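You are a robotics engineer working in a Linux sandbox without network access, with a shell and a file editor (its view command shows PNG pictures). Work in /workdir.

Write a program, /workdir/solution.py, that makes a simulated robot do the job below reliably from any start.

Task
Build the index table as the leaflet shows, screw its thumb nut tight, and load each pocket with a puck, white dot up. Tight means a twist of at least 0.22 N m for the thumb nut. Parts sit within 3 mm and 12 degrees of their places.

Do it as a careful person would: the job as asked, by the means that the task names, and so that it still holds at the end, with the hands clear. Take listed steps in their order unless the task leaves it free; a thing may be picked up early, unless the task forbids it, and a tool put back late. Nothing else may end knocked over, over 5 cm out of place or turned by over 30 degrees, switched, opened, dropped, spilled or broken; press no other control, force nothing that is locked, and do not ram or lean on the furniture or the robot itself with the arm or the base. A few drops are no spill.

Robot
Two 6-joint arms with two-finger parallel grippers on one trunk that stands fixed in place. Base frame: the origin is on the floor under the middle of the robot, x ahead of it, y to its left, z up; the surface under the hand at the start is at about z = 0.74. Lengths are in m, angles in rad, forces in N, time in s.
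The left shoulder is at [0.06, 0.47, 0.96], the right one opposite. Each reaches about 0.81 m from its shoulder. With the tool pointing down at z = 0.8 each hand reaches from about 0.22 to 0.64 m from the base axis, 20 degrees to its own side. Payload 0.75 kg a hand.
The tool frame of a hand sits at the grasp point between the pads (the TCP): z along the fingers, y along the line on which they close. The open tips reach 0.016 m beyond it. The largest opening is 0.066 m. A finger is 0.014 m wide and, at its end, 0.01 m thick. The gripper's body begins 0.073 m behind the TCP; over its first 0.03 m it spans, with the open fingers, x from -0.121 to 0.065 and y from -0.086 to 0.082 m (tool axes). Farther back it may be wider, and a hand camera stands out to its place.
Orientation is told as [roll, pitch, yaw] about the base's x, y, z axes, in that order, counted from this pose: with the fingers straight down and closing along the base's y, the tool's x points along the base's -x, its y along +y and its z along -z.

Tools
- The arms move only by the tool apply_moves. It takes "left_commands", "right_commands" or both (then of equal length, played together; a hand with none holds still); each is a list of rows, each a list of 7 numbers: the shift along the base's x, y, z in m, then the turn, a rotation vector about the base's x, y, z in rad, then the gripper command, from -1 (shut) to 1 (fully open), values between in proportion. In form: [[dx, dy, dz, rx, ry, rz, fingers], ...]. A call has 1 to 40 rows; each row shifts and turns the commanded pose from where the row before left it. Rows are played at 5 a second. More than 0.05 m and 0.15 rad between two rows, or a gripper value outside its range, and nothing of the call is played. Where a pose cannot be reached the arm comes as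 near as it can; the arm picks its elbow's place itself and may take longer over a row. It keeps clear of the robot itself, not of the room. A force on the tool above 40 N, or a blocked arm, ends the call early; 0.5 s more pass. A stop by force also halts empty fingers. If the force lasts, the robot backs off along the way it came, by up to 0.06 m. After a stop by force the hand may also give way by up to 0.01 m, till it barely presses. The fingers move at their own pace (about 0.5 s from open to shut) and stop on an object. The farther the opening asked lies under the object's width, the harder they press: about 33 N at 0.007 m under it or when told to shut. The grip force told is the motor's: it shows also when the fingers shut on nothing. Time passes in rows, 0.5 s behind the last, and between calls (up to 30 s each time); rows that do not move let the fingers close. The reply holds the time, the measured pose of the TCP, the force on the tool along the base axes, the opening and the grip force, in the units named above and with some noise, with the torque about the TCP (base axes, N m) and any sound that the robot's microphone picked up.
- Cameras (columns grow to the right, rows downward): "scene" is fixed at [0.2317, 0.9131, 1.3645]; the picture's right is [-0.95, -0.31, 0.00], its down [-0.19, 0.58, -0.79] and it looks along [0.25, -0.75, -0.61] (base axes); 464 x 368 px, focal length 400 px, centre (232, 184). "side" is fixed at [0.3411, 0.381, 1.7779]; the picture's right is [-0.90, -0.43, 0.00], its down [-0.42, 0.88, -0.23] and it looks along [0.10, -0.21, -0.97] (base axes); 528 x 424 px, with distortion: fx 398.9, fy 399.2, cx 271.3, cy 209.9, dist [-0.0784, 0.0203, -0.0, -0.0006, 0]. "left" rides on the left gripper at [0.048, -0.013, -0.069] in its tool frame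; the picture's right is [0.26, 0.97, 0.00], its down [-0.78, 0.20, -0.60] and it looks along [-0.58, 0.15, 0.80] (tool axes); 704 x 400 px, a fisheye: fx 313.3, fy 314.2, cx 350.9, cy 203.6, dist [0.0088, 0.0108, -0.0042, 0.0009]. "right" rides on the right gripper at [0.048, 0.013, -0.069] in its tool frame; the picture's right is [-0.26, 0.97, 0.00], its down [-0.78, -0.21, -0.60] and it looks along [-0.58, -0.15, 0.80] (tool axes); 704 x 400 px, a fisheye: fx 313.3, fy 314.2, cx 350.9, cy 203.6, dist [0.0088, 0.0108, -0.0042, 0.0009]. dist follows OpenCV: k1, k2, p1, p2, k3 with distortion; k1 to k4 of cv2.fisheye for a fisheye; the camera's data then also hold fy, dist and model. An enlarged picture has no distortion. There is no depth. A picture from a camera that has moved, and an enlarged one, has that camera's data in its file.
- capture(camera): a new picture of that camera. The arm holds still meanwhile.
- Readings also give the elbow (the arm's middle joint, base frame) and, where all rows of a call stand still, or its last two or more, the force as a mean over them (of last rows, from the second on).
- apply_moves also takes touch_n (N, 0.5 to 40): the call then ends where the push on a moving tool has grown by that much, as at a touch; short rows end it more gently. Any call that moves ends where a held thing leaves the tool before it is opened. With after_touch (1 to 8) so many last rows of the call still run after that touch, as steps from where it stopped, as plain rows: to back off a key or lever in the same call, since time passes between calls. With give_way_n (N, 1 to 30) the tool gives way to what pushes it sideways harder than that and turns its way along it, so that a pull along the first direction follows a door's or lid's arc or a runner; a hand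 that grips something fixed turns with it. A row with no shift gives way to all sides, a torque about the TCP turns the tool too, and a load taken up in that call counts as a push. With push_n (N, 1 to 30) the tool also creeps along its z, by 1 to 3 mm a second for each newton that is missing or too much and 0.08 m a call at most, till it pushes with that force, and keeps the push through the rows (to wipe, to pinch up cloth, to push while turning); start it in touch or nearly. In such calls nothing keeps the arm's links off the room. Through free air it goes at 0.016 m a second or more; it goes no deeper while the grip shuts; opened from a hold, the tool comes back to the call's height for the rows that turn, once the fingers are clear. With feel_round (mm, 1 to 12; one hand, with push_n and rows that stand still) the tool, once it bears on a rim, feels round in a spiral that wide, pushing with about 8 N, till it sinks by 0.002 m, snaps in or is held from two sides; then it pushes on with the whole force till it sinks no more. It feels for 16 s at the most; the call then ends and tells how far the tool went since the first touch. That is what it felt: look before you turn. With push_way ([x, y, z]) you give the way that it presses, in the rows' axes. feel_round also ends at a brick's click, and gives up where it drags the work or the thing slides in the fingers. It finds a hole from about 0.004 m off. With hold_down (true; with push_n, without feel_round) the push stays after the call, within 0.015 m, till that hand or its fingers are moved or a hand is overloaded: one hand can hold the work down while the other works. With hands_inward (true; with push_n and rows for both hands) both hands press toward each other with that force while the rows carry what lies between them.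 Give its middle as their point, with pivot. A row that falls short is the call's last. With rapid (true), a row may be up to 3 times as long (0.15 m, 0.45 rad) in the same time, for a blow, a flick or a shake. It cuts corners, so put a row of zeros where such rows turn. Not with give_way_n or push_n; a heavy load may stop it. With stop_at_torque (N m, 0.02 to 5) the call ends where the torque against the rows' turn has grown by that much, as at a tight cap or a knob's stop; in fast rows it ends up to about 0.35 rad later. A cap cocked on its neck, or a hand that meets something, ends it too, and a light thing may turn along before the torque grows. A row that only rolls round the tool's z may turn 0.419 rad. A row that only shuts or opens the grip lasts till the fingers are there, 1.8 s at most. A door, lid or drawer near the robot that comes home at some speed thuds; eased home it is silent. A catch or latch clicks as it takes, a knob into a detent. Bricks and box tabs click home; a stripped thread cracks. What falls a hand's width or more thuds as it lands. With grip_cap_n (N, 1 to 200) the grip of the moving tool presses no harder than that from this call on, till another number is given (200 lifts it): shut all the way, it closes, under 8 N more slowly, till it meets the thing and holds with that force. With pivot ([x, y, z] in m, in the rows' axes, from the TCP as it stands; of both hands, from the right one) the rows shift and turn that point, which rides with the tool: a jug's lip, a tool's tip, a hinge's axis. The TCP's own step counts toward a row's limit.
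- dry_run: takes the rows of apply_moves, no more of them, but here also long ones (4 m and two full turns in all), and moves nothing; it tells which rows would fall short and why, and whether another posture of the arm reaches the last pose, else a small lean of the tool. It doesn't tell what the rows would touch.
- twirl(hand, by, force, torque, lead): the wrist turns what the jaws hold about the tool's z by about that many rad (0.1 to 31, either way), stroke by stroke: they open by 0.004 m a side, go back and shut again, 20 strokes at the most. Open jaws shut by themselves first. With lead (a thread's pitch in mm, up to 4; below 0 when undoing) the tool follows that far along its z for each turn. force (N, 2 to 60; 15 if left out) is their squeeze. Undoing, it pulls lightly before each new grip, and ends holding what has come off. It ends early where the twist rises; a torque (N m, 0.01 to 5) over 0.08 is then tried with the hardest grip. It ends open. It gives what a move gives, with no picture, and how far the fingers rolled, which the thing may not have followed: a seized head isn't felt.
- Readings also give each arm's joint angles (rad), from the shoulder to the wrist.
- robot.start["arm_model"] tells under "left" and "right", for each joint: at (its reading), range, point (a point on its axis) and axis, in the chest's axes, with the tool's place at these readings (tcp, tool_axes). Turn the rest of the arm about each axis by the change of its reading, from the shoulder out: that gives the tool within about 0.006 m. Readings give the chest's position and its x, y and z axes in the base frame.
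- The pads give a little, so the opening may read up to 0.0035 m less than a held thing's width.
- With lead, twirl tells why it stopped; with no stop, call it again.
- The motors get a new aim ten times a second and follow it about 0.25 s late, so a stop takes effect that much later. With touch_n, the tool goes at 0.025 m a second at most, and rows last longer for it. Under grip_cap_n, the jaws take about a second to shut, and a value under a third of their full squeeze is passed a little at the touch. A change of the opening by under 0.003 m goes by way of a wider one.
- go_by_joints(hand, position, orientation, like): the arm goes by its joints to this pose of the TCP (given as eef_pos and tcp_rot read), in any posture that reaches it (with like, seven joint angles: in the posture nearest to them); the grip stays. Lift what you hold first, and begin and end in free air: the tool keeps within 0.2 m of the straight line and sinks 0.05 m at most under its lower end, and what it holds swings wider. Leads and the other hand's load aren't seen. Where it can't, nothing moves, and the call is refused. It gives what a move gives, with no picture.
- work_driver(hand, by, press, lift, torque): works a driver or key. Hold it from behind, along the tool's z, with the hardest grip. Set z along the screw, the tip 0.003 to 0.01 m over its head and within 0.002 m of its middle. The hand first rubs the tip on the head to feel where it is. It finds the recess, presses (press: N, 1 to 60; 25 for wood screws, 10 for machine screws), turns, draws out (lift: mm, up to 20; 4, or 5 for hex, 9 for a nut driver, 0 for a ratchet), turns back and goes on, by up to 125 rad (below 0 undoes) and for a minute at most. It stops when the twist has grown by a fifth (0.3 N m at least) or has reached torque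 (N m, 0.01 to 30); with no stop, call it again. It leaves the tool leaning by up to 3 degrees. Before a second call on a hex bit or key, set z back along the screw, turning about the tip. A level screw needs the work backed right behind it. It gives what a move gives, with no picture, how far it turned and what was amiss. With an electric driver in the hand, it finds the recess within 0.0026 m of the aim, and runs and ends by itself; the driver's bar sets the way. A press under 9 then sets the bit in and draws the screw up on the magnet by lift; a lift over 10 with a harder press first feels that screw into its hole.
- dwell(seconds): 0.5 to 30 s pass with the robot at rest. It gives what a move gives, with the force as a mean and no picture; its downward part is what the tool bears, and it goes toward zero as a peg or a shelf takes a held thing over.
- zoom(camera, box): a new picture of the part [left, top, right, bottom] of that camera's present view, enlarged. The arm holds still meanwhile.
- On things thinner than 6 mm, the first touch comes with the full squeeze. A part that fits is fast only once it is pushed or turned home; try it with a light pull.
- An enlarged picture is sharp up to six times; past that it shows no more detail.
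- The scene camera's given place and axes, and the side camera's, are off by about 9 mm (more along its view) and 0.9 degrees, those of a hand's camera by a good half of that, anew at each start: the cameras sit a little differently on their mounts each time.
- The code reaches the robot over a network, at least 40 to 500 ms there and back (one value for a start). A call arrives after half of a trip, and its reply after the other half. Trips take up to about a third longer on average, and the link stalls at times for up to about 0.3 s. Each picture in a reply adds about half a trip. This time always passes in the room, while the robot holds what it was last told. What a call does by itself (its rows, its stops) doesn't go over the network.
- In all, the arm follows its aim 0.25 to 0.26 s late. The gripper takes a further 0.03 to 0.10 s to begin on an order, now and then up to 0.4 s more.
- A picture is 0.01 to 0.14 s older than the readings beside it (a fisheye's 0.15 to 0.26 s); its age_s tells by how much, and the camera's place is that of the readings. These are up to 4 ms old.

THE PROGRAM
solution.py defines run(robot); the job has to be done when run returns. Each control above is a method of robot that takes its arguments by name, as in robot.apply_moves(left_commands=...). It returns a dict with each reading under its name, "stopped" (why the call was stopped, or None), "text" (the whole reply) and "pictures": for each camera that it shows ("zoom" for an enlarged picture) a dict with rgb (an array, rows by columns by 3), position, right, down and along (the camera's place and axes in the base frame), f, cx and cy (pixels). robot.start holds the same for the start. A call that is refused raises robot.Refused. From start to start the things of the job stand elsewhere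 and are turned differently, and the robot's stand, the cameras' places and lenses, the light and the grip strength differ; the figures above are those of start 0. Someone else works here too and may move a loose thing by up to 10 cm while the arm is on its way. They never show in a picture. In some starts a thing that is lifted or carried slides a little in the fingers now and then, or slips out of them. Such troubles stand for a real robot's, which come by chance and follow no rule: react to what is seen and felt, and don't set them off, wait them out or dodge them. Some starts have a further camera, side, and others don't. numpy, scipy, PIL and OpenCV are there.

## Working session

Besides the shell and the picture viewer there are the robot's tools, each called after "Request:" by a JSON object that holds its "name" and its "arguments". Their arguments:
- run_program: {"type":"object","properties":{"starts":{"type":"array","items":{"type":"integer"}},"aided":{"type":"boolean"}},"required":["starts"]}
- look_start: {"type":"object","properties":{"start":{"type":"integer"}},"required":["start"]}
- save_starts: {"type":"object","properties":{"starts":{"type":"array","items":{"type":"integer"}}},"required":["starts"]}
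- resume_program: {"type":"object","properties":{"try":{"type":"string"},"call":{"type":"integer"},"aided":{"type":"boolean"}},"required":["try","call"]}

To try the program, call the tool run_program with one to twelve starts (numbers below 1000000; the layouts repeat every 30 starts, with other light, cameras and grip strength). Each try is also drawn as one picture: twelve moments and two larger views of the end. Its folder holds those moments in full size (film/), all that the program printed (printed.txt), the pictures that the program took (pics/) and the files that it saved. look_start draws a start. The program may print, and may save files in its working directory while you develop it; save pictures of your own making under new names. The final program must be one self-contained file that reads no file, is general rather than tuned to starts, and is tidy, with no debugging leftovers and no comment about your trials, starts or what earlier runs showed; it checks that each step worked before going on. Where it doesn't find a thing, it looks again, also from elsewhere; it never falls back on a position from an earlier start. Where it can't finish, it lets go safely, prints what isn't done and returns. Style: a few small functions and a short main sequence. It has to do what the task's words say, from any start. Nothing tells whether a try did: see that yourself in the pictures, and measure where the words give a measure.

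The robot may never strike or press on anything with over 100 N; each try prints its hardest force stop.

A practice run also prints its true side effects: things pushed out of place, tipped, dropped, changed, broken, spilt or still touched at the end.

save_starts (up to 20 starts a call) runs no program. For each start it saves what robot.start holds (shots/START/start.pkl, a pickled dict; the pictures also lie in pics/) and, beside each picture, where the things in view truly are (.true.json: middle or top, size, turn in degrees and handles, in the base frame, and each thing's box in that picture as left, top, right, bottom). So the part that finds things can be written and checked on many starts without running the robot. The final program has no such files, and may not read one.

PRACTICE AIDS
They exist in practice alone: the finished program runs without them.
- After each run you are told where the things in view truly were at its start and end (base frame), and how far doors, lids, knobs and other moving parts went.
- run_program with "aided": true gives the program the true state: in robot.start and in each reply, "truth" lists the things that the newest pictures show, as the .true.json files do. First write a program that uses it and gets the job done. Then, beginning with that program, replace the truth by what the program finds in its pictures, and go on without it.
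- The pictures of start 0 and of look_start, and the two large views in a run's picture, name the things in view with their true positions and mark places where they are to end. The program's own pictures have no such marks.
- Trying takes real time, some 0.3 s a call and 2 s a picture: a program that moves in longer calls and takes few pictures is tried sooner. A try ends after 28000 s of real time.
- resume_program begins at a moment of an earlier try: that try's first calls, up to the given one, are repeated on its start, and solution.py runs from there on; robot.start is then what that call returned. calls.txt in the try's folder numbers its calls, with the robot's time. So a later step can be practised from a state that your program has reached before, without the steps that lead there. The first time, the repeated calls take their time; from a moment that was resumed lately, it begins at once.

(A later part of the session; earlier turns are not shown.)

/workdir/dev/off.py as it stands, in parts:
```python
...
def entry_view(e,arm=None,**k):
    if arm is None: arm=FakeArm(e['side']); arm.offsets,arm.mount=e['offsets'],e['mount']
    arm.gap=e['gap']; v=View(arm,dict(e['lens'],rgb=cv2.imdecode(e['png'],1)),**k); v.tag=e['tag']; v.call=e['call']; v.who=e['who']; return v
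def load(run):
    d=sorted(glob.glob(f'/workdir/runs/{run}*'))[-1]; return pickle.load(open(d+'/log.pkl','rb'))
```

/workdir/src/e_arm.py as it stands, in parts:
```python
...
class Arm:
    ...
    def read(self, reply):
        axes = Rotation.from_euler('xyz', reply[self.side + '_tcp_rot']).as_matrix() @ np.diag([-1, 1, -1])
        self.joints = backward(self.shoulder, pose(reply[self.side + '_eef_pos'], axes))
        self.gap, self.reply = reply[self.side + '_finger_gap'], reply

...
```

```bash
cd /workdir; cat src/d_models.py src/e_arm.py src/f_finding.py
```

```text
# ---------------------------------------------------------------- the things of the job
# The base's frame lies on the table under the housing, with x toward the motor's shaft.
# A part's frame lies in the middle of its underside.

SCREWS = [(x, y) for x in (-0.063, 0.093) for y in (-0.058, 0.073)]
MARKS = Shape([box(-0.03, 0.06, -0.065, -0.047, 0.012, step=0.003),
               *[ring(0.00215, 0.0147, centre=screw, count=16) for screw in SCREWS]])
BASE = Shape([MARKS.edges, box(-0.075, 0.105, -0.07, 0.085, 0.0115, step=0.008), rings((17.8, 35.5), (23.5, 36.2))],
             [(0, 0, 0.0237, 0.012, 0.035)])
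POCKET = 0.0557 * np.sqrt([0.5, 0.5])


def finger_shape(gap):
    lines = [((-0.0018, 0, 0.0151), (0.008, 0, 0.0151)), ((-0.0018, 0, 0.0151), (-0.0145, 0.0035, -0.02)),
             ((0.008, 0.002, 0.0151), (0.0121, 0.0107, -0.005))]
    edges = []
    for line, side in itertools.product(lines, (-1, 1)):
        a, b = np.add(line, [0, gap / 2, 0]) * [1, side, 1]
        edges += [[*point, *unit(b - a), 0, 0, -1] for point in np.linspace(a, b, 22)[1:-1]]
    return Shape(edges)


def crank_shape():
    body = arc(0.0259, start=0.77, end=TURN - 0.77)
    hollow = arc(0.0361, (0.05, 0), np.pi + 0.52, np.pi - 0.52, 16)
    arm = np.vstack([path([(0.024, -0.0091), (0.0355, -0.0075)])[:-1], arc(0.0075, (0.0355, 0), -1.57, 1.57, 12),
                     path([(0.0355, 0.0075), (0.024, 0.0091)])[1:]])
    hole = np.vstack([arc(0.0052, start=0.9, end=TURN - 0.9, count=16), path([(0.0032, -0.003), (0.0032, 0.003)], 0.001)])
    return Shape([curve(body, 0.014), curve(body, 0.0003, OUTSIDE), curve(hollow, 0.014), curve(arm, 0.0053),
                  ring(0.0029, 0.0133, centre=(0.0355, 0), count=14), rings((10.2, 27.5)), curve(hole, 0.0275)],
                 [(0, 0, 0.0102, 0.014, 0.0275)], [(-0.004, 0, 0.018, 0, 0.014)])


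def cross_shape():
    slot = [path([(0.0355, -0.0032), (0.015, -0.0032)]), path([(0.015, 0.0032), (0.0355, 0.0032)])]
    tips = [arc(0.0356, start=a, end=a + 0.155, count=3) for a in (0.09, -0.245)]
    hollow = arc(0.0266, (0.0354, 0.0354), -1.6, -3.11, 20)
    quarter = [curve(line, 0.008) for line in (*slot, *tips, hollow)] + [curve(hollow, 0.0003, OUTSIDE)]
    return Shape([fourfold(*quarter), rings((12.6, 21.8)), box(-0.0063, 0.0063, -0.0063, 0.0063, 0.0218)],
                 [(0, 0, 0.0126, 0.008, 0.0218)])


def spindle_shape():
    corner = [riser(0.006, 0.006, 0.028, 0.0915, seen, 0.003) for seen in ((1, 0, 0), (0, 1, 0))]
    shoulder = curve(path([(0.006, -0.006), (0.006, 0.006)]), 0.0915, BEVEL)
    return Shape([fourfold(*corner, shoulder), rings((10.5, 28), (10.5, 24.3, OUTSIDE), (2.8, 111), (7.5, 1, OUTSIDE))],
                 [(0, 0, 0.0038, 0.095, 0.11), (0, 0, 0.0105, 0.024, 0.028), (0, 0, 0.0075, 0.001, 0.024)],
                 [(0, 0, 0.006, 0.028, 0.0915)])


def turned_shape(radius, height, *profile):
    return Shape([rings(*profile)], [(0, 0, radius, 0, height)])


@dataclass(eq=False)
class Kind:
    """A kind of part. Its bulk is a few upright cylinders (x, radius, height); the last one is gripped."""
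    name: str
    shape: Shape
    colour: str
    face: tuple          # inner and outer radius and height of a ring that shows the colour
    bulk: list
    tips: float          # how far over the underside the fingertips end
    period: float = 0    # the turn after which it looks the same; 0 if round
    count: int = 1

    def __post_init__(self):
        self.radius = max(x + radius for x, radius, _ in self.bulk)
        self.width, self.height = 2 * self.bulk[-1][1], self.bulk[-1][2]


BEARING = Kind('ball bearing', turned_shape(0.0175, 0.0103, (14.2, 10.8), (10.2, 10.7), (8.3, 11), (7.6, 10),
                                            (17.5, 10.3, BEVEL), (17.5, 0.6, OUTSIDE)),
               'red', (0.0112, 0.0132, 0.0107), [(0, 0.0175, 0.011)], 0.0045)
SPINDLE = Kind('spindle', spindle_shape(), None, None, [(0, 0.0105, 0.028), (0, 0.006, 0.111)], 0.07, TURN / 4)
CRANK = Kind('drive crank', crank_shape(), 'green', (0.007, 0.016, 0.02),
             [(0, 0.026, 0.014), (0.0355, 0.0075, 0.0135), (0, 0.0102, 0.0275)], 0.0165, TURN)
CROSS = Kind('geneva cross', cross_shape(), 'yellow', (0.01, 0.02, 0.015),
             [(0, 0.0356, 0.008), (0, 0.0126, 0.022)], 0.011, TURN / 4)
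SLEEVE = Kind('spacer sleeve', turned_shape(0.014, 0.0155, (9.8, 16), (8.8, 15), (13.5, 16), (14, 15.5, BEVEL),
                                            (14, 0.5, OUTSIDE)),
              'black', (0.0105, 0.013, 0.016), [(0, 0.014, 0.016)], 0.004)
DISC = Kind('index disc', Shape([rings((83.5, 12), (83.5, 0.3, OUTSIDE), (18.1, 28)),
                                 fourfold(ring(0.02, 0.012, centre=POCKET, count=32)),
                                 box(-0.0063, 0.0063, -0.0063, 0.0063, 0.028)], [(0, 0, 0.018, 0.012, 0.028)]),
            'red', (0.04, 0.08, 0.012), [(0, 0.0835, 0.012), (0, 0.018, 0.028)], 0.015, TURN / 4)
WASHER = Kind('clamp washer', turned_shape(0.017, 0.0075, (5.3, 8), (4.3, 7), (16.5, 8), (17, 7.5, BEVEL), (17, 0.5, OUTSIDE)),
              'blue', (0.007, 0.015, 0.008), [(0, 0.017, 0.008)], 0.0015)
NUT = Kind('thumb nut', turned_shape(0.0178, 0.0195, (4.35, 19.3), (5, 20), (17.6, 19.8), (17.5, 0.5, OUTSIDE)),
           'black', (0.006, 0.016, 0.02), [(0, 0.018, 0.02)], 0.005)
PUCK = Kind('work puck', turned_shape(0.019, 0.018, (9, 19.1), (18, 19), (19, 18, BEVEL), (19, 1, OUTSIDE)),
            'black', (0.0105, 0.017, 0.019), [(0, 0.019, 0.019)], 0.0085, count=4)
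KINDS = (BEARING, SPINDLE, CRANK, CROSS, SLEEVE, DISC, WASHER, NUT, PUCK)
BOARD = Shape([box(-0.167, 0.032, -0.035, 0.035, 0.007, step=0.004), rings((13.6, 27), (13.6, 7, OUTSIDE))],
              [(0, 0, 0.0136, 0.007, 0.027)])
SOCKET_FLOOR = 0.008


@dataclass(eq=False)
class Thing:
    kind: Kind
    frame: np.ndarray
    fitted: bool = False


# ---------------------------------------------------------------- the arms

OPEN = 0.066
STIFFNESS = np.array([40, 100, 110, 30, 55, 11])


class Arm:
    """One arm, moved in true poses: its calibration and the give and friction of its joints are allowed for."""

    def __init__(self, robot, side):
        sign = 1 if side == 'left' else -1
        axes = [[0.2562 * sign, -0.7765, -0.5755], [0.9666, 0.206 * sign, 0.1525 * sign], [-0.001, -0.5955, 0.8034]]
        self.robot, self.side, self.sign = robot, side, sign
        self.shoulder = np.array([0.06, 0.47 * sign, 0.96])
        self.given_mount = pose([0.0477, -0.0122 * sign, -0.0698], Rotation.from_matrix(axes).as_matrix())
        self.mount, self.offsets = self.given_mount, np.zeros(6)
        self.way, self.trim, self.opening = np.zeros(6), np.zeros(6), OPEN
        self.lens = robot.start['pictures'][side]
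        self.read(robot.start)
        self.aim = self.joints + self.lag(self.joints)

    def read(self, reply):
        axes = Rotation.from_euler('xyz', reply[self.side + '_tcp_rot']).as_matrix() @ np.diag([-1, 1, -1])
        self.joints = backward(self.shoulder, pose(reply[self.side + '_eef_pos'], axes))
        self.gap, self.reply = reply[self.side + '_finger_gap'], reply

    def tool(self):
        return forward(self.shoulder, self.joints + self.offsets)

    def bearing_to(self, point):
        return np.arctan2(point[1] - self.shoulder[1], point[0] - self.shoulder[0])

    def reaches(self, tool, limit=0.588):
        if length(wrist_of(tool) - self.shoulder) > limit:
            return False
        q = backward(self.shoulder, tool)
        return (q > LOWEST).all() and (q < HIGHEST).all()

    def lifted(self, tool, height):
        """The tool raised to at least that height, and drawn in where it would be out of reach."""
        tool = raised(tool, max(0, height - tool[2, 3]))
        wrist = wrist_of(tool) - self.shoulder
        excess = length(wrist[:2]) - np.sqrt(max(0.595 ** 2 - wrist[2] ** 2, 0))
        return pose(np.r_[-max(excess, 0) * unit(wrist[:2]), 0]) @ tool

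    def lag(self, q):
        """How far the command must lie ahead of each joint, against weight and friction."""
        reach = UPPER_ARM * np.sin(q[1] + CROOK) + FOREARM * np.sin(q[1] + q[2]) - 0.26
        weight = np.array([0, -0.0105 - 0.048 * reach, -0.011, 0, 0, 0])
        friction = np.array([0.0035, 0.006 + 0.02 * reach, 0.005, 0.001, 0.001, 0.003])
        return weight + friction * self.way + self.trim

    def play(self, aims, **options):
        """Sends joint aims as rows."""
        rows, last = [], self.aim
        for aim in aims:
            step = difference(forward(self.shoulder, aim), forward(self.shoulder, last))
            count = int(max(length(step[:3]) / 0.047, length(step[3:]) / 0.14)) + 1
            tools = [forward(self.shoulder, q) for q in np.linspace(last, aim, count + 1)]
            rows += [[*difference(b, a).tolist(), 2 * self.opening / OPEN - 1] for a, b in zip(tools, tools[1:])]
            last = aim
        self.aim = last
        for first in range(0, len(rows), 40):
            self.read(self.robot.apply_moves(**{self.side + '_commands': rows[first:first + 40]}, **options))
            if self.reply['stopped']:
                raise Trouble(f"the {self.side} arm was stopped: {self.reply['stopped']}")

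    def drive(self, goals, touching=False, extra=0):
        """Moves through joint angles. In free air, what the lag model missed so far is allowed for."""
        if not touching:
            self.trim += self.aim - self.joints - self.lag(self.joints)
        aims, last = [], self.joints
        for q in goals:
            self.way = np.clip(self.way + (q - last) / 0.002, -1, 1)
            aims.append(q + self.lag(q) + extra)
            last = q
        self.play(aims)

    def line(self, start, end, pace=0.03):
        """Tool poses on a straight line, with a gentle start and end."""
        ends = []
        for tool in (start, end):
            waist = self.bearing_to(wrist_of(tool))
            azimuth = waist + wrap(yaw_of(tool @ pitch(np.pi)) - waist)
            ends.append(np.r_[tool[:3, 3], rotvec(tool @ inverse(facing(azimuth, 0))), azimuth])
        step = ends[1] - ends[0]
        times = np.linspace(0, np.pi, int(max(length(step[:3]) / pace, length(step[3:]) / 0.085)) + 2)[1:]
        return [pose(v[:3], swung(v[3:6], v[6])) for v in ends[0] + np.outer(0.5 - 0.5 * np.cos(times), step)]

    def route(self, corners, pace=0.03):
        corners = [self.tool(), *corners]
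        return [tool for a, b in zip(corners, corners[1:]) for tool in self.line(a, b, pace)]

    def joints_for(self, tool):
        return backward(self.shoulder, tool) - self.offsets

    def move(self, *corners, pace=0.03, touching=False):
        tools = self.route(corners, pace)
        self.drive([self.joints_for(tool) for tool in tools + tools[-1:] * 2], touching)

    def correction(self, goal, spot, slack):
        """Joint steps toward the goal. Big joints that are within their slack stay, and the wrist makes up for them."""
        step = self.joints_for(goal) - self.joints
        step[:3] *= abs(step[:3]) > slack
        tool = forward(self.shoulder, self.joints + self.offsets + step)
        weights = np.array([1, 1, 0.05, 0.03, 0.03, 0.05])
        slopes = jacobian(self.shoulder, self.joints + self.offsets + step, apply(tool, spot))[:, 3:]
        left = difference(goal @ pose(spot), tool @ pose(spot))
        step[3:] += np.linalg.lstsq(slopes * weights[:, None], left * weights, rcond=None)[0]
        return step

    def settle(self, goal, spot=(0, 0, 0.012), across=0.0006, height=0.0015):
        """Corrects the pose until a spot of the tool is in its place; returns what is left."""
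        for attempt in range(10):
            error, ease = difference(goal @ pose(spot), self.tool() @ pose(spot)), 1 + 0.08 * attempt
            if length(error[:2]) < across * ease and abs(error[2]) < height * ease and length(error[3:]) < 0.014 * ease:
                break
            slack = np.array([0.003, 0.001, 0.005] if abs(error[2]) > height * ease else [0.004, 0.006, 0.008]) * ease
            step = self.correction(goal, spot, slack)
            self.drive([self.joints + step * share for share in (0.4, 0.8, 1)])
        return error

    def grip(self, opening, **options):
        self.opening = opening
        self.play([self.aim] * 2, **options)

    def picture(self, take, **options):
        """A view taken while the arm is at rest."""
        for _ in range(4):
            view = View(self, take(), **options)
            moved = length(difference(view.tool(), self.tool())[:3])
            self.joints = view.joints
            if moved < 0.0008:
                break
        return view

    def capture(self):
        return self.picture(lambda: self.robot.capture(camera=self.side)['pictures'][self.side])

    def zoom(self, point, radius, **options):
        """An enlarged view of a ball round a point."""
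        seen = apply(inverse(self.tool() @ self.mount), point)
        half = np.clip(self.lens['f'] * np.arctan(radius / length(seen)), 60, 200)
        middle = np.clip(project(self.lens, seen), half, np.array(self.lens['rgb'].shape[1::-1]) - half)
        region = [int(v) for v in (*(middle - half), *(middle + half))]
        return self.picture(lambda: self.robot.zoom(camera=self.side, box=region)['pictures']['zoom'], **options)

    def view_pose(self, point, distance, sway=(0, 0), turn=0.0):
        """A pose that points at a point from a distance, leaning outward only as far as the reach asks."""
        bearing = self.bearing_to(point)
        for outward in sorted(np.arange(-0.6, 1.3, 0.03), key=abs):
            swing = apply(spin(bearing), [sway[1], -sway[0] - outward, 0])
            tool = pose(point, swung(swing, bearing + turn)) @ pose(-distance * UP)
            if self.reaches(tool, 0.575) and self.reaches(raised(tool, 0.03)):
                return tool
        return None


# ---------------------------------------------------------------- finding things

HUES = dict(red=(5, 22), yellow=(45, 18), green=(130, 40), blue=(205, 30))
CELL = 0.0015


def balanced(view):
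    """The picture in shares of the table's own colour."""
    rgb = cv2.GaussianBlur(view.rgb.astype(np.float32), (0, 0), 0.7) + 1
    grey = rgb[(view.free > 0) & (np.ptp(rgb, axis=2) < 0.3 * rgb.max(2)) & (rgb.max(2) > 85)]
    return rgb / (np.median(grey, 0) if len(grey) > 500 else np.float32(170))


def shows(colours, name):
    """How clearly balanced colours are the named one, from 0 to 1."""
    hue, saturation, value = np.moveaxis(cv2.cvtColor(colours.astype(np.float32), cv2.COLOR_RGB2HSV), -1, 0)
    if name == 'black':
        return np.clip((0.72 - value) / 0.2, 0, 1) * np.clip((0.55 - saturation) / 0.15, 0, 1)
    if name == 'grey':
        return np.clip((0.93 - value) / 0.15, 0, 1) * (value > 0.4) * (saturation < 0.2)
    middle, width = HUES[name]
    return (abs(wrap(hue - middle, 360)) < width) * np.clip((saturation - 0.1) / 0.2, 0, 1) * (value > 0.25)


class Plan:
    """A view laid flat on a level plane over the table, within bounds (x0, x1, y0, y1)."""

    def __init__(self, view, bounds, height=0.012):
        grid = np.meshgrid(np.arange(*bounds[:2], CELL), np.arange(*bounds[2:], CELL), [TABLE + height], indexing='ij')
        self.points, camera = np.concatenate(grid, 2), view.camera()
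        pixels = view.project(apply(inverse(camera), self.points))
        self.colours = view.sample(balanced(view), pixels)
        steep = unit(camera[:3, 3] - self.points)[..., 2] > 0.55
        self.known = (view.sample(cv2.erode(view.free, np.ones((5, 5))), pixels) * steep).astype(np.float32)

    def blobs(self, colour, inside, around):
        """How much more the colour shows within one mask than within another, at every point."""
        strength = (shows(self.colours, colour) * self.known).astype(np.float32)
        sums = [[cv2.filter2D(image, -1, (mask / mask.sum()).astype(np.float32), borderType=cv2.BORDER_CONSTANT)
                 for image in (strength, self.known)] for mask in (inside, around)]
        (within, known), (outside, known_outside) = sums
        return (within / (known + 0.01) - outside / (known_outside + 0.01)) * (known > 0.7) * (known_outside > 0.5)

    def peaks(self, score, least, spacing=0.03):
        tops = (score == cv2.dilate(score, np.ones((int(spacing / CELL) | 1,) * 2))) & (score > least)
        return sorted(zip(score[tops], self.points[tops]), key=lambda peak: -peak[0])

    def spots(self, colour, radius, least):
        reach = np.arange(-int(radius / CELL) - 9, int(radius / CELL) + 10) * CELL
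        distance = np.hypot(*np.meshgrid(reach, reach))
        return self.peaks(self.blobs(colour, distance < radius, abs(distance - radius - 0.009) < 0.004), least, 1.7 * radius)

    def boards(self):
        """Likely frames of the peg board, with the origin under its socket; the best first."""
        reach = np.arange(-80, 81) * CELL
        points, found = np.stack(np.meshgrid(reach, reach, [0], indexing='ij'), -1)[:, :, 0], []
        for yaw in np.radians(np.arange(-180, 0, 6)):
            beyond = (abs(apply(spin(-yaw), points)[..., :2]) - (0.1, 0.035)).max(2)
            for score, point in self.peaks(self.blobs('grey', beyond < 0, abs(beyond - 0.01) < 0.006), 0.25, 0.1)[:1]:
                found.append((score, upright(*point[:2], TABLE, yaw) @ pose((0.0675, 0, 0))))
        return sorted(found, key=lambda board: -board[0])


def colour_match(view, kind, frame):
    """The share of the part's face that has the right colour; only a puck has a white middle."""
    if kind.colour is None:
        return 1.0
    inner, outer, z = kind.face
    colours, seen = balanced(view), inverse(view.camera()) @ frame
    face = view.project(apply(seen, np.vstack([ring(r, z)[:, :3] for r in np.linspace(inner, outer, 3)])))[None]
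    free = view.sample(view.free, face) > 0
    share = shows(view.sample(colours, face), kind.colour)[free].mean() if free.any() else 0
    if kind.colour == 'black':
        dot = view.sample(colours, view.project(apply(seen, ring(0.007, z)[:, :3]))[None])
        share *= (np.mean(dot.mean(2) > 0.8) > 0.6) == (kind is PUCK)
    return share


def fit_part(view, kind, guesses, reach, spread):
    """The best (frame, match) for a part near the guesses."""
    camera, fits = view.camera(), [(guesses[0], 0)]
    for frame in slide(view, kind.shape, [inverse(camera) @ guess for guess in guesses], reach)[:3]:
        frame = camera @ frame
        prior = min(guesses, key=lambda guess: length(difference(guess, frame)[2:] * [10, 1, 1, 1]))
        sight = frame[:3, 3] - camera[:3, 3]
        frame = pose(frame[:3, 3] + sight * (prior[2, 3] - frame[2, 3]) / min(sight[2], -0.02), prior)
        frame, match, _ = refine([(view, camera)], kind.shape, frame, frame, spread)
        fits.append((frame, match * min(1, colour_match(view, kind, frame) / 0.4)))
    return max(fits, key=lambda fit: fit[1])


def identify(view, kinds, point):
    """Which of the kinds stands near the point, and how: (kind, frame, match)."""
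    fits = []
    for kind in kinds:
        yaws = np.arange(0, kind.period or 0.1, 0.13)
        guesses = [upright(*point[:2], TABLE + z, yaw) for yaw in yaws for z in (0, 0.014)]
        fits.append((kind, *fit_part(view, kind, guesses, 0.02, [0.01, 0.01, 0.006, 0.01, 0.01, 0.2])))
    return max(fits, key=lambda fit: fit[2])


def fit_tilted(view, kind, frame):
    """The best (frame, match) for a part that may lean on something."""
    swings = [apply(spin(angle), [tilt, 0, 0]) for tilt in (0.2, 0.45) for angle in np.arange(8) * TURN / 8]
    level = upright(*frame[:2, 3], TABLE + 0.005, yaw_of(frame))
    guesses = [nudged(level, np.r_[0, 0, 0, swing]) @ spin(yaw) for swing in [np.zeros(3), *swings]
               for yaw in ((-0.1, 0, 0.1) if kind.period else (0,))]
    return fit_part(view, kind, guesses, 0.012, [0.01, 0.01, 0.008, 0.15, 0.15, 0.2])
```

```bash
cd /workdir; cat src/g_calib.py src/h_cell.py src/i_survey.py
```

```text
# ---------------------------------------------------------------- calibration

# Distance, outward and sideways lean, and turn of the hand for the views of the base.
CALIBRATION_VIEWS = [(0.24, 0, 0, 0), (0.2, 0.1, 0.3, 0.5), (0.2, 0.1, -0.3, -0.5), (0.16, 0.55, 0, 0),
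                     (0.17, 0, 0, 1.2), (0.13, 0, 0, 0), (0.17, 0, 0, -1.2), (0.32, 0.3, 0, 0),
                     (0.22, 0.3, 0.35, -0.4), (0.22, 0.3, -0.35, 0.4), (0.26, 0, 0, 0.8), (0.26, 0, 0, -0.8)]


def best_fit(view, shape, guesses, reach, spread, tries=4, masked=True):
    """The best fit (frame in the camera's frame, match, information) from several guesses."""
    fits = [refine([(view, np.eye(4))], shape, frame, frame, spread, masked=masked)
            for frame in slide(view, shape, guesses, reach)[:tries]]
    return max(fits, key=lambda fit: fit[1], default=(guesses[0], 0, np.zeros((6, 6))))


def whitener(information, floor):
    return np.linalg.cholesky(np.linalg.inv(np.linalg.inv(information + np.eye(6)) + np.diag(np.square(floor)))).T


def see_fingers(view):
    """The tool's frame as the camera sees it, from the edges of the open fingers."""
    given = inverse(view.arm.given_mount)
    guesses = [pose(given[:3, 3] * scale, given) for scale in np.arange(0.88, 1.13, 0.02)]
    shape, spread = finger_shape(view.gap), [0.01] * 3 + [0.006] * 3
    fits = [refine([(view, np.eye(4))], shape, frame, pose(frame[:3, 3], given), spread, (10, 6, 4, 3, 2, 1.5), False)
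            for frame in slide(view, shape, guesses, 0.014)[:6]]
    return max(fits, key=lambda fit: fit[1])


def see_base(view, base, reach):
    """The base's frame as the camera sees it, if it is within reach of where it is thought to be."""
    guess = inverse(view.camera()) @ base
    spans = np.linspace(-1, 1, 5) * min(reach / 0.03, 1)
    guesses = [pose(guess[:3, 3] * (1 + 0.08 * a), guess @ spin(0.1 * b)) for a in spans for b in spans]
    spread = [0.02] * 3 + [0.06] * 3
    frame, match, _ = best_fit(view, BASE, guesses, reach, spread)
    frame, marks_match, information = refine([(view, np.eye(4))], MARKS, frame, frame, spread, (3, 2, 1.5, 1))
    return frame, min(match, marks_match), information


def adjust(arms, base, sightings):
    """Fits joint offsets, camera mounts and the base's place to (view, frame, information, is_base) sightings."""
    weights = [whitener(information, [2e-4, 2e-4, 4e-4] + [0.002 if is_base else 0.02] * 3)
               for _, _, information, is_base in sightings]
    spread = np.tile([0.02] * 3 + [0.04] * 3 + [0.005] * 3 + [0.007] * 3, len(arms))

    def errors(x):
        for arm, part in zip(arms, x[3:].reshape(-1, 12)):
            arm.offsets, arm.mount = part[:6], nudged(arm.given_mount, part[6:])
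        place = upright(x[0], x[1], TABLE, x[2])
        seen = [inverse(view.camera()) @ place if is_base else inverse(view.arm.mount) for view, _, _, is_base in sightings]
        return np.concatenate([x[3:] / spread] + [weight @ difference(frame, sighting[1])
                                                  for weight, frame, sighting in zip(weights, seen, sightings)])

    start = np.concatenate([base[:2, 3], [yaw_of(base)]]
                           + [np.r_[arm.offsets, difference(arm.mount, arm.given_mount)] for arm in arms])
    x = least_squares(errors, start, loss='soft_l1', f_scale=2.5, x_scale=1e-3, max_nfev=25).x
    misfits = length(errors(x)[len(spread):].reshape(-1, 6))
    return upright(x[0], x[1], TABLE, x[2]), misfits


def spot_base(cell):
    """Finds the base roughly by its blue housing, and returns the first sighting of it."""
    arm = cell.arms[0]
    for y, x in itertools.product((0.17, 0.32, 0.02), (0.5, 0.42, 0.58)):
        arm.move(arm.view_pose((x, y, TABLE), 0.3))
        for _, point in Plan(arm.capture(), (0.3, 0.75, -0.2, 0.5), 0.03).spots('blue', 0.024, 0.3)[:3]:
            view = arm.zoom(point, 0.14)
            frame, match, information = see_base(view, upright(*point[:2], TABLE, -TURN / 4), 0.03)
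            if match > 0.55:
                found = view.camera() @ frame
                return upright(*found[:2, 3], TABLE, yaw_of(found)), (view, frame, information, True)
    raise Trouble('the base was not found')


def calibrate(cell):
    """Measures each camera against its fingers, then each arm's joint offsets by looking at the base."""
    sightings = []
    for arm in cell.arms:
        cell.use(arm)
        for y in (0.25, 0.1, 0.35):
            arm.move(arm.view_pose((0.42, y * arm.sign - 0.05 * (arm.sign < 0), TABLE), 0.27))
            view = arm.zoom(apply(arm.tool(), 0.005 * UP), 0.06, with_fingers=True)
            frame, match, information = see_fingers(view)
            if match > 0.8:
                break
        arm.mount = inverse(frame)
        sightings.append((view, frame, information, False))
        if cell.base is None:
            cell.base, sighting = spot_base(cell)
            sightings.append(sighting)
        seen = 0
        for distance, outward, sideways, turn in CALIBRATION_VIEWS:
            middle = apply(cell.base, (0.015, 0, 0.012))
            tool = arm.view_pose(middle, distance, (outward, sideways), turn)
            if tool is None or seen >= 8 or not cell.go(arm, tool, optional=True):
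                continue
            view = arm.zoom(middle, 0.115 if seen > 1 else 0.14)
            frame, match, information = see_base(view, cell.base, 0.012 if seen > 2 else 0.035)
            if match > 0.5:
                seen += 1
                sightings.append((view, frame, information, True))
                cell.base, _ = adjust(cell.arms, cell.base, sightings)
        if seen < 4:
            raise Trouble(f'the {arm.side} arm could not be calibrated')
    for k, (view, _, _, is_base) in enumerate(sightings):
        if is_base:
            guess = inverse(view.camera()) @ cell.base
            frame, _, information = refine([(view, np.eye(4))], MARKS, guess, guess, [0.01] * 3 + [0.02] * 3, (3, 2, 1.5, 1))
            sightings[k] = (view, frame, information, True)
    cell.base, misfits = adjust(cell.arms, cell.base, sightings)
    note('calibrated', misfits.round(1))


# ---------------------------------------------------------------- the work cell

def column(x, y, radius, top, bottom=0.0):
    """Points on the top and side of an upright cylinder."""
    levels = [(r, top) for r in np.arange(radius, 0, -0.008)] + [(radius, z) for z in np.arange(top, bottom, -0.008)[1:]]
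    return np.vstack([ring(r, z, centre=(x, y), count=int(r / 0.0008) + 4)[:, :3] for r, z in levels])


def block(x0, x1, y0, y1, top, step=0.007):
    grid = np.meshgrid(np.arange(x0, x1 + step / 2, step), np.arange(y0, y1 + step / 2, step), [top])
    sides = [box(x0, x1, y0, y1, z, step=step)[:, :3] for z in np.arange(top, 0, -step)]
    return np.vstack([np.stack(grid, -1).reshape(-1, 3), *sides])


def sheet(corner, across, along, step=0.015):
    shares = np.meshgrid(*[np.linspace(0, 1, int(length(side) / step) + 2) for side in (across, along)])
    return np.add(corner, np.stack(shares, -1).reshape(-1, 2) @ [across, along])


BASE_BULK = np.vstack([block(-0.075, 0.105, -0.07, 0.085, 0.013), block(0.028, 0.072, -0.022, 0.022, 0.04),
                       block(0.036, 0.064, 0.022, 0.09, 0.04), column(0, 0, 0.024, 0.037), column(0.05, 0, 0.005, 0.065, 0.04)])
BOARD_BULK = np.vstack([block(-0.167, 0.032, -0.035, 0.035, 0.007), column(0, 0, 0.014, 0.027),
                        column(-0.0675, 0, 0.014, 0.022), column(-0.135, 0, 0.014, 0.022)])
# Room that is left to the leaflet behind the base and to the binders on its left.
BACKDROP = np.vstack([sheet((-0.25, 0.185, 0), (0.5, 0, 0), (0, 0.16, 0.28)), sheet((-0.49, 0.03, 0), (0, 0.4, 0), (0, 0, 0.33))])
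HAND_CORNERS = np.array(list(itertools.product((-0.121, 0.067), (-0.086, 0.086), (-0.069, -0.13))))


def outside(*excesses):
    """Signed distance from a box, given how far points lie beyond each pair of its faces."""
    excesses = np.stack(excesses, -1)
    return length(np.maximum(excesses, 0)) + np.minimum(excesses.max(-1), 0)


def hand_clearance(tool, gap, points):
    """How far the hand stays from the table and from points; the fingers pass over what is lower than their tips."""
    x, y, z = apply(inverse(tool), points).T
    body = outside(abs(x + 0.027) - 0.094, abs(y) - 0.086, abs(z + 0.15) - 0.081)
    back, y = 0.0151 - z, abs(y) - gap / 2
    finger = outside(np.maximum(-0.003 - 0.36 * back - x, x - 0.009 - 0.2 * back),
                     np.maximum(-y, y - 0.004 - 0.42 * back), abs(back - 0.045) - 0.045)
    tips = apply(tool, [(a, b * gap / 2, 0.0151) for a in (-0.002, 0.008) for b in (-1, 1)])[:, 2].min()
    finger = finger[points[:, 2] > tips - 0.0005]
    lowest = apply(tool, HAND_CORNERS)[:, 2].min() - TABLE
    return min(body.min(initial=1), finger.min(initial=1) + 0.004, lowest, 1 if tips > TABLE - 0.001 else -1) - 0.004


def part_clearance(kind, frame, points):
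    x, y, z = apply(inverse(frame), points).T
    return min(outside(np.hypot(x - a, y) - radius, abs(z - height / 2) - height / 2).min(initial=1) for a, radius, height in kind.bulk)


def bulk_of(kind, frame):
    """Points on a part and on the room under it."""
    under = TABLE - frame[2, 3] if tilt_of(frame) < 0.1 and kind is not PUCK else 0
    return apply(frame, np.vstack([column(x, 0, radius, height, under) for x, radius, height in kind.bulk]))


class Cell:
    """The two arms and what is known of the things on the table."""

    def __init__(self, robot):
        self.arms = [Arm(robot, 'left'), Arm(robot, 'right')]
        self.base, self.board, self.things, self.working = None, None, [], None

    def all(self, kind, fitted=None):
        return [thing for thing in self.things if thing.kind is kind and fitted in (None, thing.fitted)]

    def obstacles(self, without=None, near=None):
        clouds = [bulk_of(thing.kind, thing.frame) for thing in self.things if thing is not without]
        clouds += [apply(frame, bulk) for frame, bulk in ((self.base, BASE_BULK), (self.base, BACKDROP), (self.board, BOARD_BULK))
                   if frame is not None]
        points = np.vstack([np.zeros((0, 3)), *clouds])
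        return points if near is None else points[length(points[:, :2] - near[:2, 3]) < 0.24]

    def use(self, arm):
        """Parks the other arm, so that this one has the table to itself."""
        if self.working is not arm:
            self.park(self.arms[arm is self.arms[0]])
            self.working = arm

    def park(self, arm):
        self.go(arm, pose((0.27, 0.52 * arm.sign, 1.07), facing(0, 0)))

    def way_to(self, arm, goal, load=None):
        """Corners of a clear way: up, across and down. A load is a (thing, its frame in the hand) pair."""
        start, points = arm.tool(), self.obstacles(load and load[0])
        lowest = max(start[2, 3], goal[2, 3])
        floor = TABLE + (0.1 if self.board is not None else 0.17)
        best, most = None, -1
        for height in (0, *np.arange(max(lowest, floor), max(lowest, floor) + 0.17, 0.02)):
            ends = [arm.lifted(tool, height) for tool in (start, goal)]
            tools = arm.line(*ends, pace=0.015)
            if (height or min(start[2, 3], goal[2, 3]) > floor) and all(arm.reaches(tool, 0.6) for tool in tools):
                room = min(min(hand_clearance(tool, arm.opening, points),
                               part_clearance(load[0].kind, tool @ load[1], points) if load else 1) for tool in tools)
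                if room > most + 0.001:
                    best, most = [*ends, goal], room
                if room > 0.02:
                    break
        return best if most > 0 else None

    def go(self, arm, goal, load=None, optional=False):
        corners = self.way_to(arm, goal, load)
        if corners is None and not optional:
            raise Trouble(f'no clear way for the {arm.side} arm')
        if corners:
            arm.move(*corners)
        return corners is not None

    def look_at(self, point, distance, turn=0.0, arm=None):
        """Points the better placed hand at a point, and returns its arm."""
        arm = arm or min(self.arms, key=lambda a: length(a.shoulder - point) - 0.08 * (a is self.working))
        self.use(arm)
        for farther in (0, 0.04, 0.08, 0.15):
            tool = arm.view_pose(point, distance + farther, turn=turn)
            if tool is not None and hand_clearance(tool, OPEN, self.obstacles()) > 0.01 and self.go(arm, tool, optional=True):
                return arm
        raise Trouble('a place cannot be looked at')


# ---------------------------------------------------------------- surveying

# Colour, radius and least strength of the spots by which the kinds are found.
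SPOTS = [('red', 0.08, 0.4, [DISC]), ('green', 0.026, 0.25, [CRANK]), ('yellow', 0.026, 0.2, [CROSS]),
         ('blue', 0.017, 0.25, [WASHER]), ('red', 0.015, 0.1, [BEARING]), ('black', 0.018, 0.25, [PUCK, NUT, SLEEVE])]
GOOD_MATCH = 0.5


def missing(cell):
    return [kind for kind in KINDS if len(cell.all(kind)) < kind.count]


def explained(cell, colour, point):
    """Whether a spot of colour belongs to a known thing."""
    x, y, _ = apply(inverse(cell.base), point)
    if colour == 'blue' and np.hypot(x, y) < 0.035:
        return True
    return any(thing.kind.colour == colour and length(thing.frame[:2, 3] - point[:2]) < thing.kind.radius + 0.006
               for thing in cell.things)


def inspect(cell, arm, kinds, point):
    """Enlarges a spot, and adds the part that is there."""
    view = arm.zoom(point, max(kind.radius for kind in kinds) + 0.022)
    kind, frame, match = identify(view, kinds, point)
    if 0.2 < match < 0.65:
        tilted, tilted_match = fit_tilted(view, kind, frame)
        if tilted_match > match + 0.1:
            frame, match = tilted, tilted_match
    note('inspect', kind.name, round(match, 2), frame[:3, 3], round(tilt_of(frame), 2))
    known = any(apart(thing.frame, frame) < 0.015 for thing in cell.all(kind))
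    if match > GOOD_MATCH and not known and len(cell.all(kind)) < kind.count:
        cell.things.append(Thing(kind, frame))
    return match > GOOD_MATCH


def inspect_board(cell, arm, guess):
    """Measures the peg board, and the spindle in its socket."""
    view = arm.zoom(apply(guess, (-0.05, 0, 0.02)), 0.15)
    guesses = [guess @ pose((-0.0675, 0, 0)) @ spin(turn + end) @ pose((0.0675, 0, 0))
               for turn in (-0.08, -0.04, 0, 0.04, 0.08) for end in (0, np.pi)]
    frame, match = fit_part(view, Kind('board', BOARD, None, None, [(0, 0, 0)], 0), guesses, 0.025,
                            [0.02, 0.02, 0.001, 0.003, 0.003, 0.1])
    note('board', round(match, 2), frame[:3, 3], yaw_of(frame))
    if match > GOOD_MATCH:
        cell.board = upright(*frame[:2, 3], TABLE, yaw_of(frame))
        cell.things.append(Thing(SPINDLE, raised(cell.board, SOCKET_FLOOR)))


def scan(cell, arm, bounds):
    """Takes a picture and inspects its spots; returns those that stay unexplained."""
    plan, left = Plan(arm.capture(), bounds), []
    for colour, radius, least, kinds in SPOTS:
        for _, point in plan.spots(colour, radius, least)[:6]:
            if set(kinds) & set(missing(cell)) and not explained(cell, colour, point):
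                if not inspect(cell, arm, kinds, point):
                    left.append((colour, kinds, point))
    if cell.board is None:
        for _, guess in plan.boards()[:1]:
            inspect_board(cell, arm, guess)
    return left


def survey(cell, near=None):
    """Looks over the table, from ever new places, until every part is found."""
    x, y = cell.base[:2, 3]
    bounds = (x - 0.27, x + 0.26, y - 0.58, y + 0.48)
    grid = [(x + dx, y + dy) for k, dy in enumerate((-0.34, -0.1, 0.24)) for dx in (-0.14, 0.03, 0.15)[::1 - 2 * (k % 2)]]
    for shift, turn in (((0, 0), 0), ((-0.04, 0.11), 0.5), ((0.03, -0.1), -0.5)):
        left = []
        for place in ([] if near is None else [near[:2]]) + list(np.add(grid, shift)):
            if missing(cell):
                point = np.r_[place, TABLE]
                left += scan(cell, cell.look_at(point, 0.27, turn), bounds)
        for colour, kinds, point in left:
            if set(kinds) & set(missing(cell)) and not explained(cell, colour, point):
                inspect(cell, cell.look_at(point, 0.12, turn), kinds, point)
    if missing(cell):
        raise Trouble('not found: ' + ', '.join(kind.name for kind in missing(cell)))
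```

```bash
cd /workdir; tail -30 runs/011_start9/notes.txt; ls runs/011_start9 | head; cat > /tmp/t.py <<'E'
import pickle
L=pickle.load(open('/workdir/dev/layouts.pkl','rb'))
print(type(L))
l=L[9]
print(l if not isinstance(l,(list,dict)) else '\n'.join(str(x) for x in (l if isinstance(l,list) else l.items())))
E
python3 /tmp/t.py; cat dev/mont.py
```

```text
[399] inspect thumb nut 0.26 [0.6231 0.0033 0.7236] 0.01
[402] inspect work puck 0.02 [0.5665 0.0661 0.7304] 0.0
[405] inspect spacer sleeve 0.01 [ 0.5517 -0.1476  0.737 ] 0.0
[407] inspect work puck 0.0 [ 0.4951 -0.1788  0.7402] 0.0
[409] inspect thumb nut 0.15 [ 0.237  -0.2142  0.7483] 0.0
[412] inspect spacer sleeve 0.13 [ 0.2317 -0.1399  0.7535] 0.0
[414] inspect spacer sleeve 0.0 [ 0.5459 -0.1478  0.7497] 0.0
[418] inspect thumb nut 0.25 [0.2339 0.0659 0.7531] 0.0
[421] inspect spacer sleeve 0.17 [0.223  0.0397 0.7385] 0.0
[424] inspect thumb nut 0.2 [ 0.2352 -0.0157  0.7383] 0.01
[427] inspect spacer sleeve 0.22 [0.57   0.2567 0.7508] 0.0
[430] inspect thumb nut 0.22 [0.2295 0.2175 0.7645] 0.0
[433] inspect thumb nut 0.22 [0.2243 0.1062 0.7334] 0.0
[436] inspect work puck 0.05 [0.4966 0.2701 0.7658] 0.0
[439] inspect work puck 0.01 [0.5289 0.1221 0.7304] 0.0
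[442] inspect work puck 0.03 [0.5114 0.2661 0.7512] 0.0
[444] inspect thumb nut 0.59 [0.4915 0.1473 0.7315] 0.34
[446] inspect work puck 0.01 [0.5555 0.1895 0.7391] 0.01
[449] inspect spacer sleeve 0.2 [0.569  0.257  0.7541] 0.0
[451] inspect work puck 0.02 [0.5732 0.0773 0.7367] 0.0
[453] inspect spacer sleeve 0.23 [0.5636 0.2566 0.7524] 0.0
[456] inspect work puck 0.0 [0.6372 0.0638 0.7392] 0.0
Traceback (most recent call last):
  File "solution.py", line 9, in run
    survey(cell); note('real',time.time()-t,'retakes',RETAKES)
    ~~~~~~^^^^^^
  File "/workdir/src/i_survey.py", line 80, in survey
    raise Trouble('not found: ' + ', '.join(kind.name for kind in missing(cell)))
<run_path>.Trouble: not found: work puck

calls.txt
film
film.png
log.pkl
notes.txt
pics
printed.txt
solution.py
<class 'dict'>
('base', array([0.50407495, 0.31701181]))
('things', [{'name': 'ball bearing', 'centre': [0.49, 0.155, 0.75], 'size': [0.035, 0.035, 0.011], 'yaw': 19.0, 'tilt': 18, 'foot_top_z': [0.739, 0.762]}, {'name': 'spindle', 'centre': [0.607, 0.018, 0.803], 'size': [0.021, 0.02, 0.111], 'yaw': -56.0, 'tilt': 0, 'foot_top_z': [0.748, 0.859]}, {'name': 'geneva cross', 'centre': [0.41, 0.121, 0.751], 'size': [0.07, 0.07, 0.022], 'yaw': 103.0, 'tilt': 0, 'foot_top_z': [0.74, 0.762], 'box': [153, 33, 214, 99]}, {'name': 'drive crank', 'centre': [0.551, -0.165, 0.753], 'size': [0.068, 0.051, 0.027], 'yaw': -55.0, 'tilt': 0, 'foot_top_z': [0.74, 0.767], 'box': [40, 116, 67, 145]}, {'name': 'spacer sleeve', 'centre': [0.405, 0.27, 0.748], 'size': [0.028, 0.028, 0.016], 'yaw': 98.0, 'tilt': 0, 'foot_top_z': [0.74, 0.756], 'box': [283, 69, 310, 96]}, {'name': 'index disc', 'centre': [0.581, 0.629, 0.754], 'size': [0.167, 0.167, 0.028], 'yaw': 91.0, 'tilt': 0, 'foot_top_z': [0.74, 0.768],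 'box': [450, 234, 531, 288]}, {'name': 'clamp washer', 'centre': [0.284, 0.037, 0.744], 'size': [0.034, 0.034, 0.008], 'yaw': 27.0, 'tilt': 0, 'foot_top_z': [0.74, 0.748], 'box': [118, -56, 158, -14]}, {'name': 'work puck', 'centre': [0.337, 0.464, 0.749], 'size': [0.038, 0.037, 0.019], 'yaw': -98.0, 'tilt': 0, 'foot_top_z': [0.74, 0.759], 'box': [458, 53, 497, 92]}, {'name': 'work puck', 'centre': [0.404, 0.395, 0.749], 'size': [0.038, 0.037, 0.019], 'yaw': -111.0, 'tilt': 0, 'foot_top_z': [0.74, 0.759], 'box': [387, 89, 422, 125]}, {'name': 'work puck', 'centre': [0.669, 0.282, 0.749], 'size': [0.038, 0.037, 0.019], 'yaw': 126.0, 'tilt': 0, 'foot_top_z': [0.74, 0.759], 'box': [265, 240, 292, 267]}, {'name': 'work puck', 'centre': [0.383, 0.531, 0.749], 'size': [0.038, 0.037, 0.019], 'yaw': -118.0, 'tilt': 0, 'foot_top_z': [0.74, 0.759], 'box': [491, 106, 527, 143]}, {'name': 'thumb nut', 'centre': [0.404, -0.047, 0.75], 'size': [0.036, 0.036, 0.02], 'yaw': -86.0, 'tilt': 0, 'foot_top_z': [0.74, 0.76], 'box': [68, 37, 100, 74]}, {'name': 'peg board', 'centre': [0.569, 0.075, 0.754], 'size': [0.2, 0.07, 0.028], 'yaw': -56.0, 'tilt': 0, 'foot_top_z': [0.74, 0.768]}])
import sys,glob
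from PIL import Image, ImageDraw
def mont(fs,out='/tmp/a.png',cols=3,size=600):
    ims=[Image.open(f).convert('RGB') if isinstance(f,str) else Image.fromarray(f) for f in fs]
    rows=(len(ims)+cols-1)//cols
    W=Image.new('RGB',(cols*size,rows*size))
    for k,i in enumerate(ims):
        s=size/max(i.size); i=i.resize((int(i.size[0]*s),int(i.size[1]*s)),Image.LANCZOS)
        ImageDraw.Draw(i).text((3,3),fs[k].split('/')[-1] if isinstance(fs[k],str) else str(k),fill=(255,255,0))
        W.paste(i,(size*(k%cols),size*(k//cols)))
    W.save(out)
if __name__=='__main__': mont(sys.argv[4:],sys.argv[1],int(sys.argv[2]),int(sys.argv[3]))
```

View /workdir/start0/pics/000_scene.png

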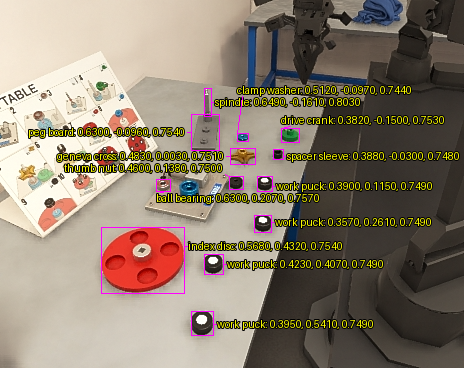

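```bash
cd /workdir; cat > /tmp/t.py <<'E'
exec(open('/workdir/dev/off.py').read())
LOG,X=load('011')
print(X['base'][:3,3],[ (n,f[:3,3]) for n,f in X['things']])
caps=[e for e in LOG if e['who'][0]=='capture' or e['lens'].get('model')=='fisheye']
print([(e['call'],e['side']) for e in caps])
ims=[]
for e in caps[1:10]:
    v=entry_view(e); ims.append(v.rgb)
from PIL import Image
W=np.vstack([np.hstack(ims[k:k+3]) for k in (0,3,6)])
Image.fromarray(W).resize((1584,900)).save('/tmp/a.png')
E
python3 /tmp/t.py
```

```text
[0.5027 0.3135 0.74  ] [('drive crank', array([ 0.544 , -0.1576,  0.7383])), ('geneva cross', array([0.4062, 0.1211, 0.7394])), ('clamp washer', array([0.5163, 0.3429, 0.7453])), ('ball bearing', array([0.4882, 0.1542, 0.7433])), ('thumb nut', array([ 0.4012, -0.0478,  0.742 ])), ('work puck', array([0.6644, 0.2834, 0.7379])), ('spacer sleeve', array([0.4003, 0.2709, 0.7388])), ('work puck', array([0.3977, 0.392 , 0.7427])), ('spindle', array([0.5279, 0.13  , 0.748 ])), ('index disc', array([0.5776, 0.6271, 0.7418])), ('work puck', array([0.3813, 0.5289, 0.7393]))]
[(7, 'left'), (53, 'right'), (66, 'right'), (72, 'right'), (82, 'left'), (89, 'left'), (97, 'left'), (105, 'left'), (114, 'left'), (118, 'left'), (190, 'left'), (196, 'left'), (204, 'left'), (212, 'left'), (216, 'left'), (223, 'left'), (227, 'left'), (234, 'left'), (239, 'left'), (309, 'right'), (316, 'right'), (324, 'right'), (328, 'left'), (336, 'left'), (345, 'left'), (352, 'left'), (358, 'left'), (365, 'left')]
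```

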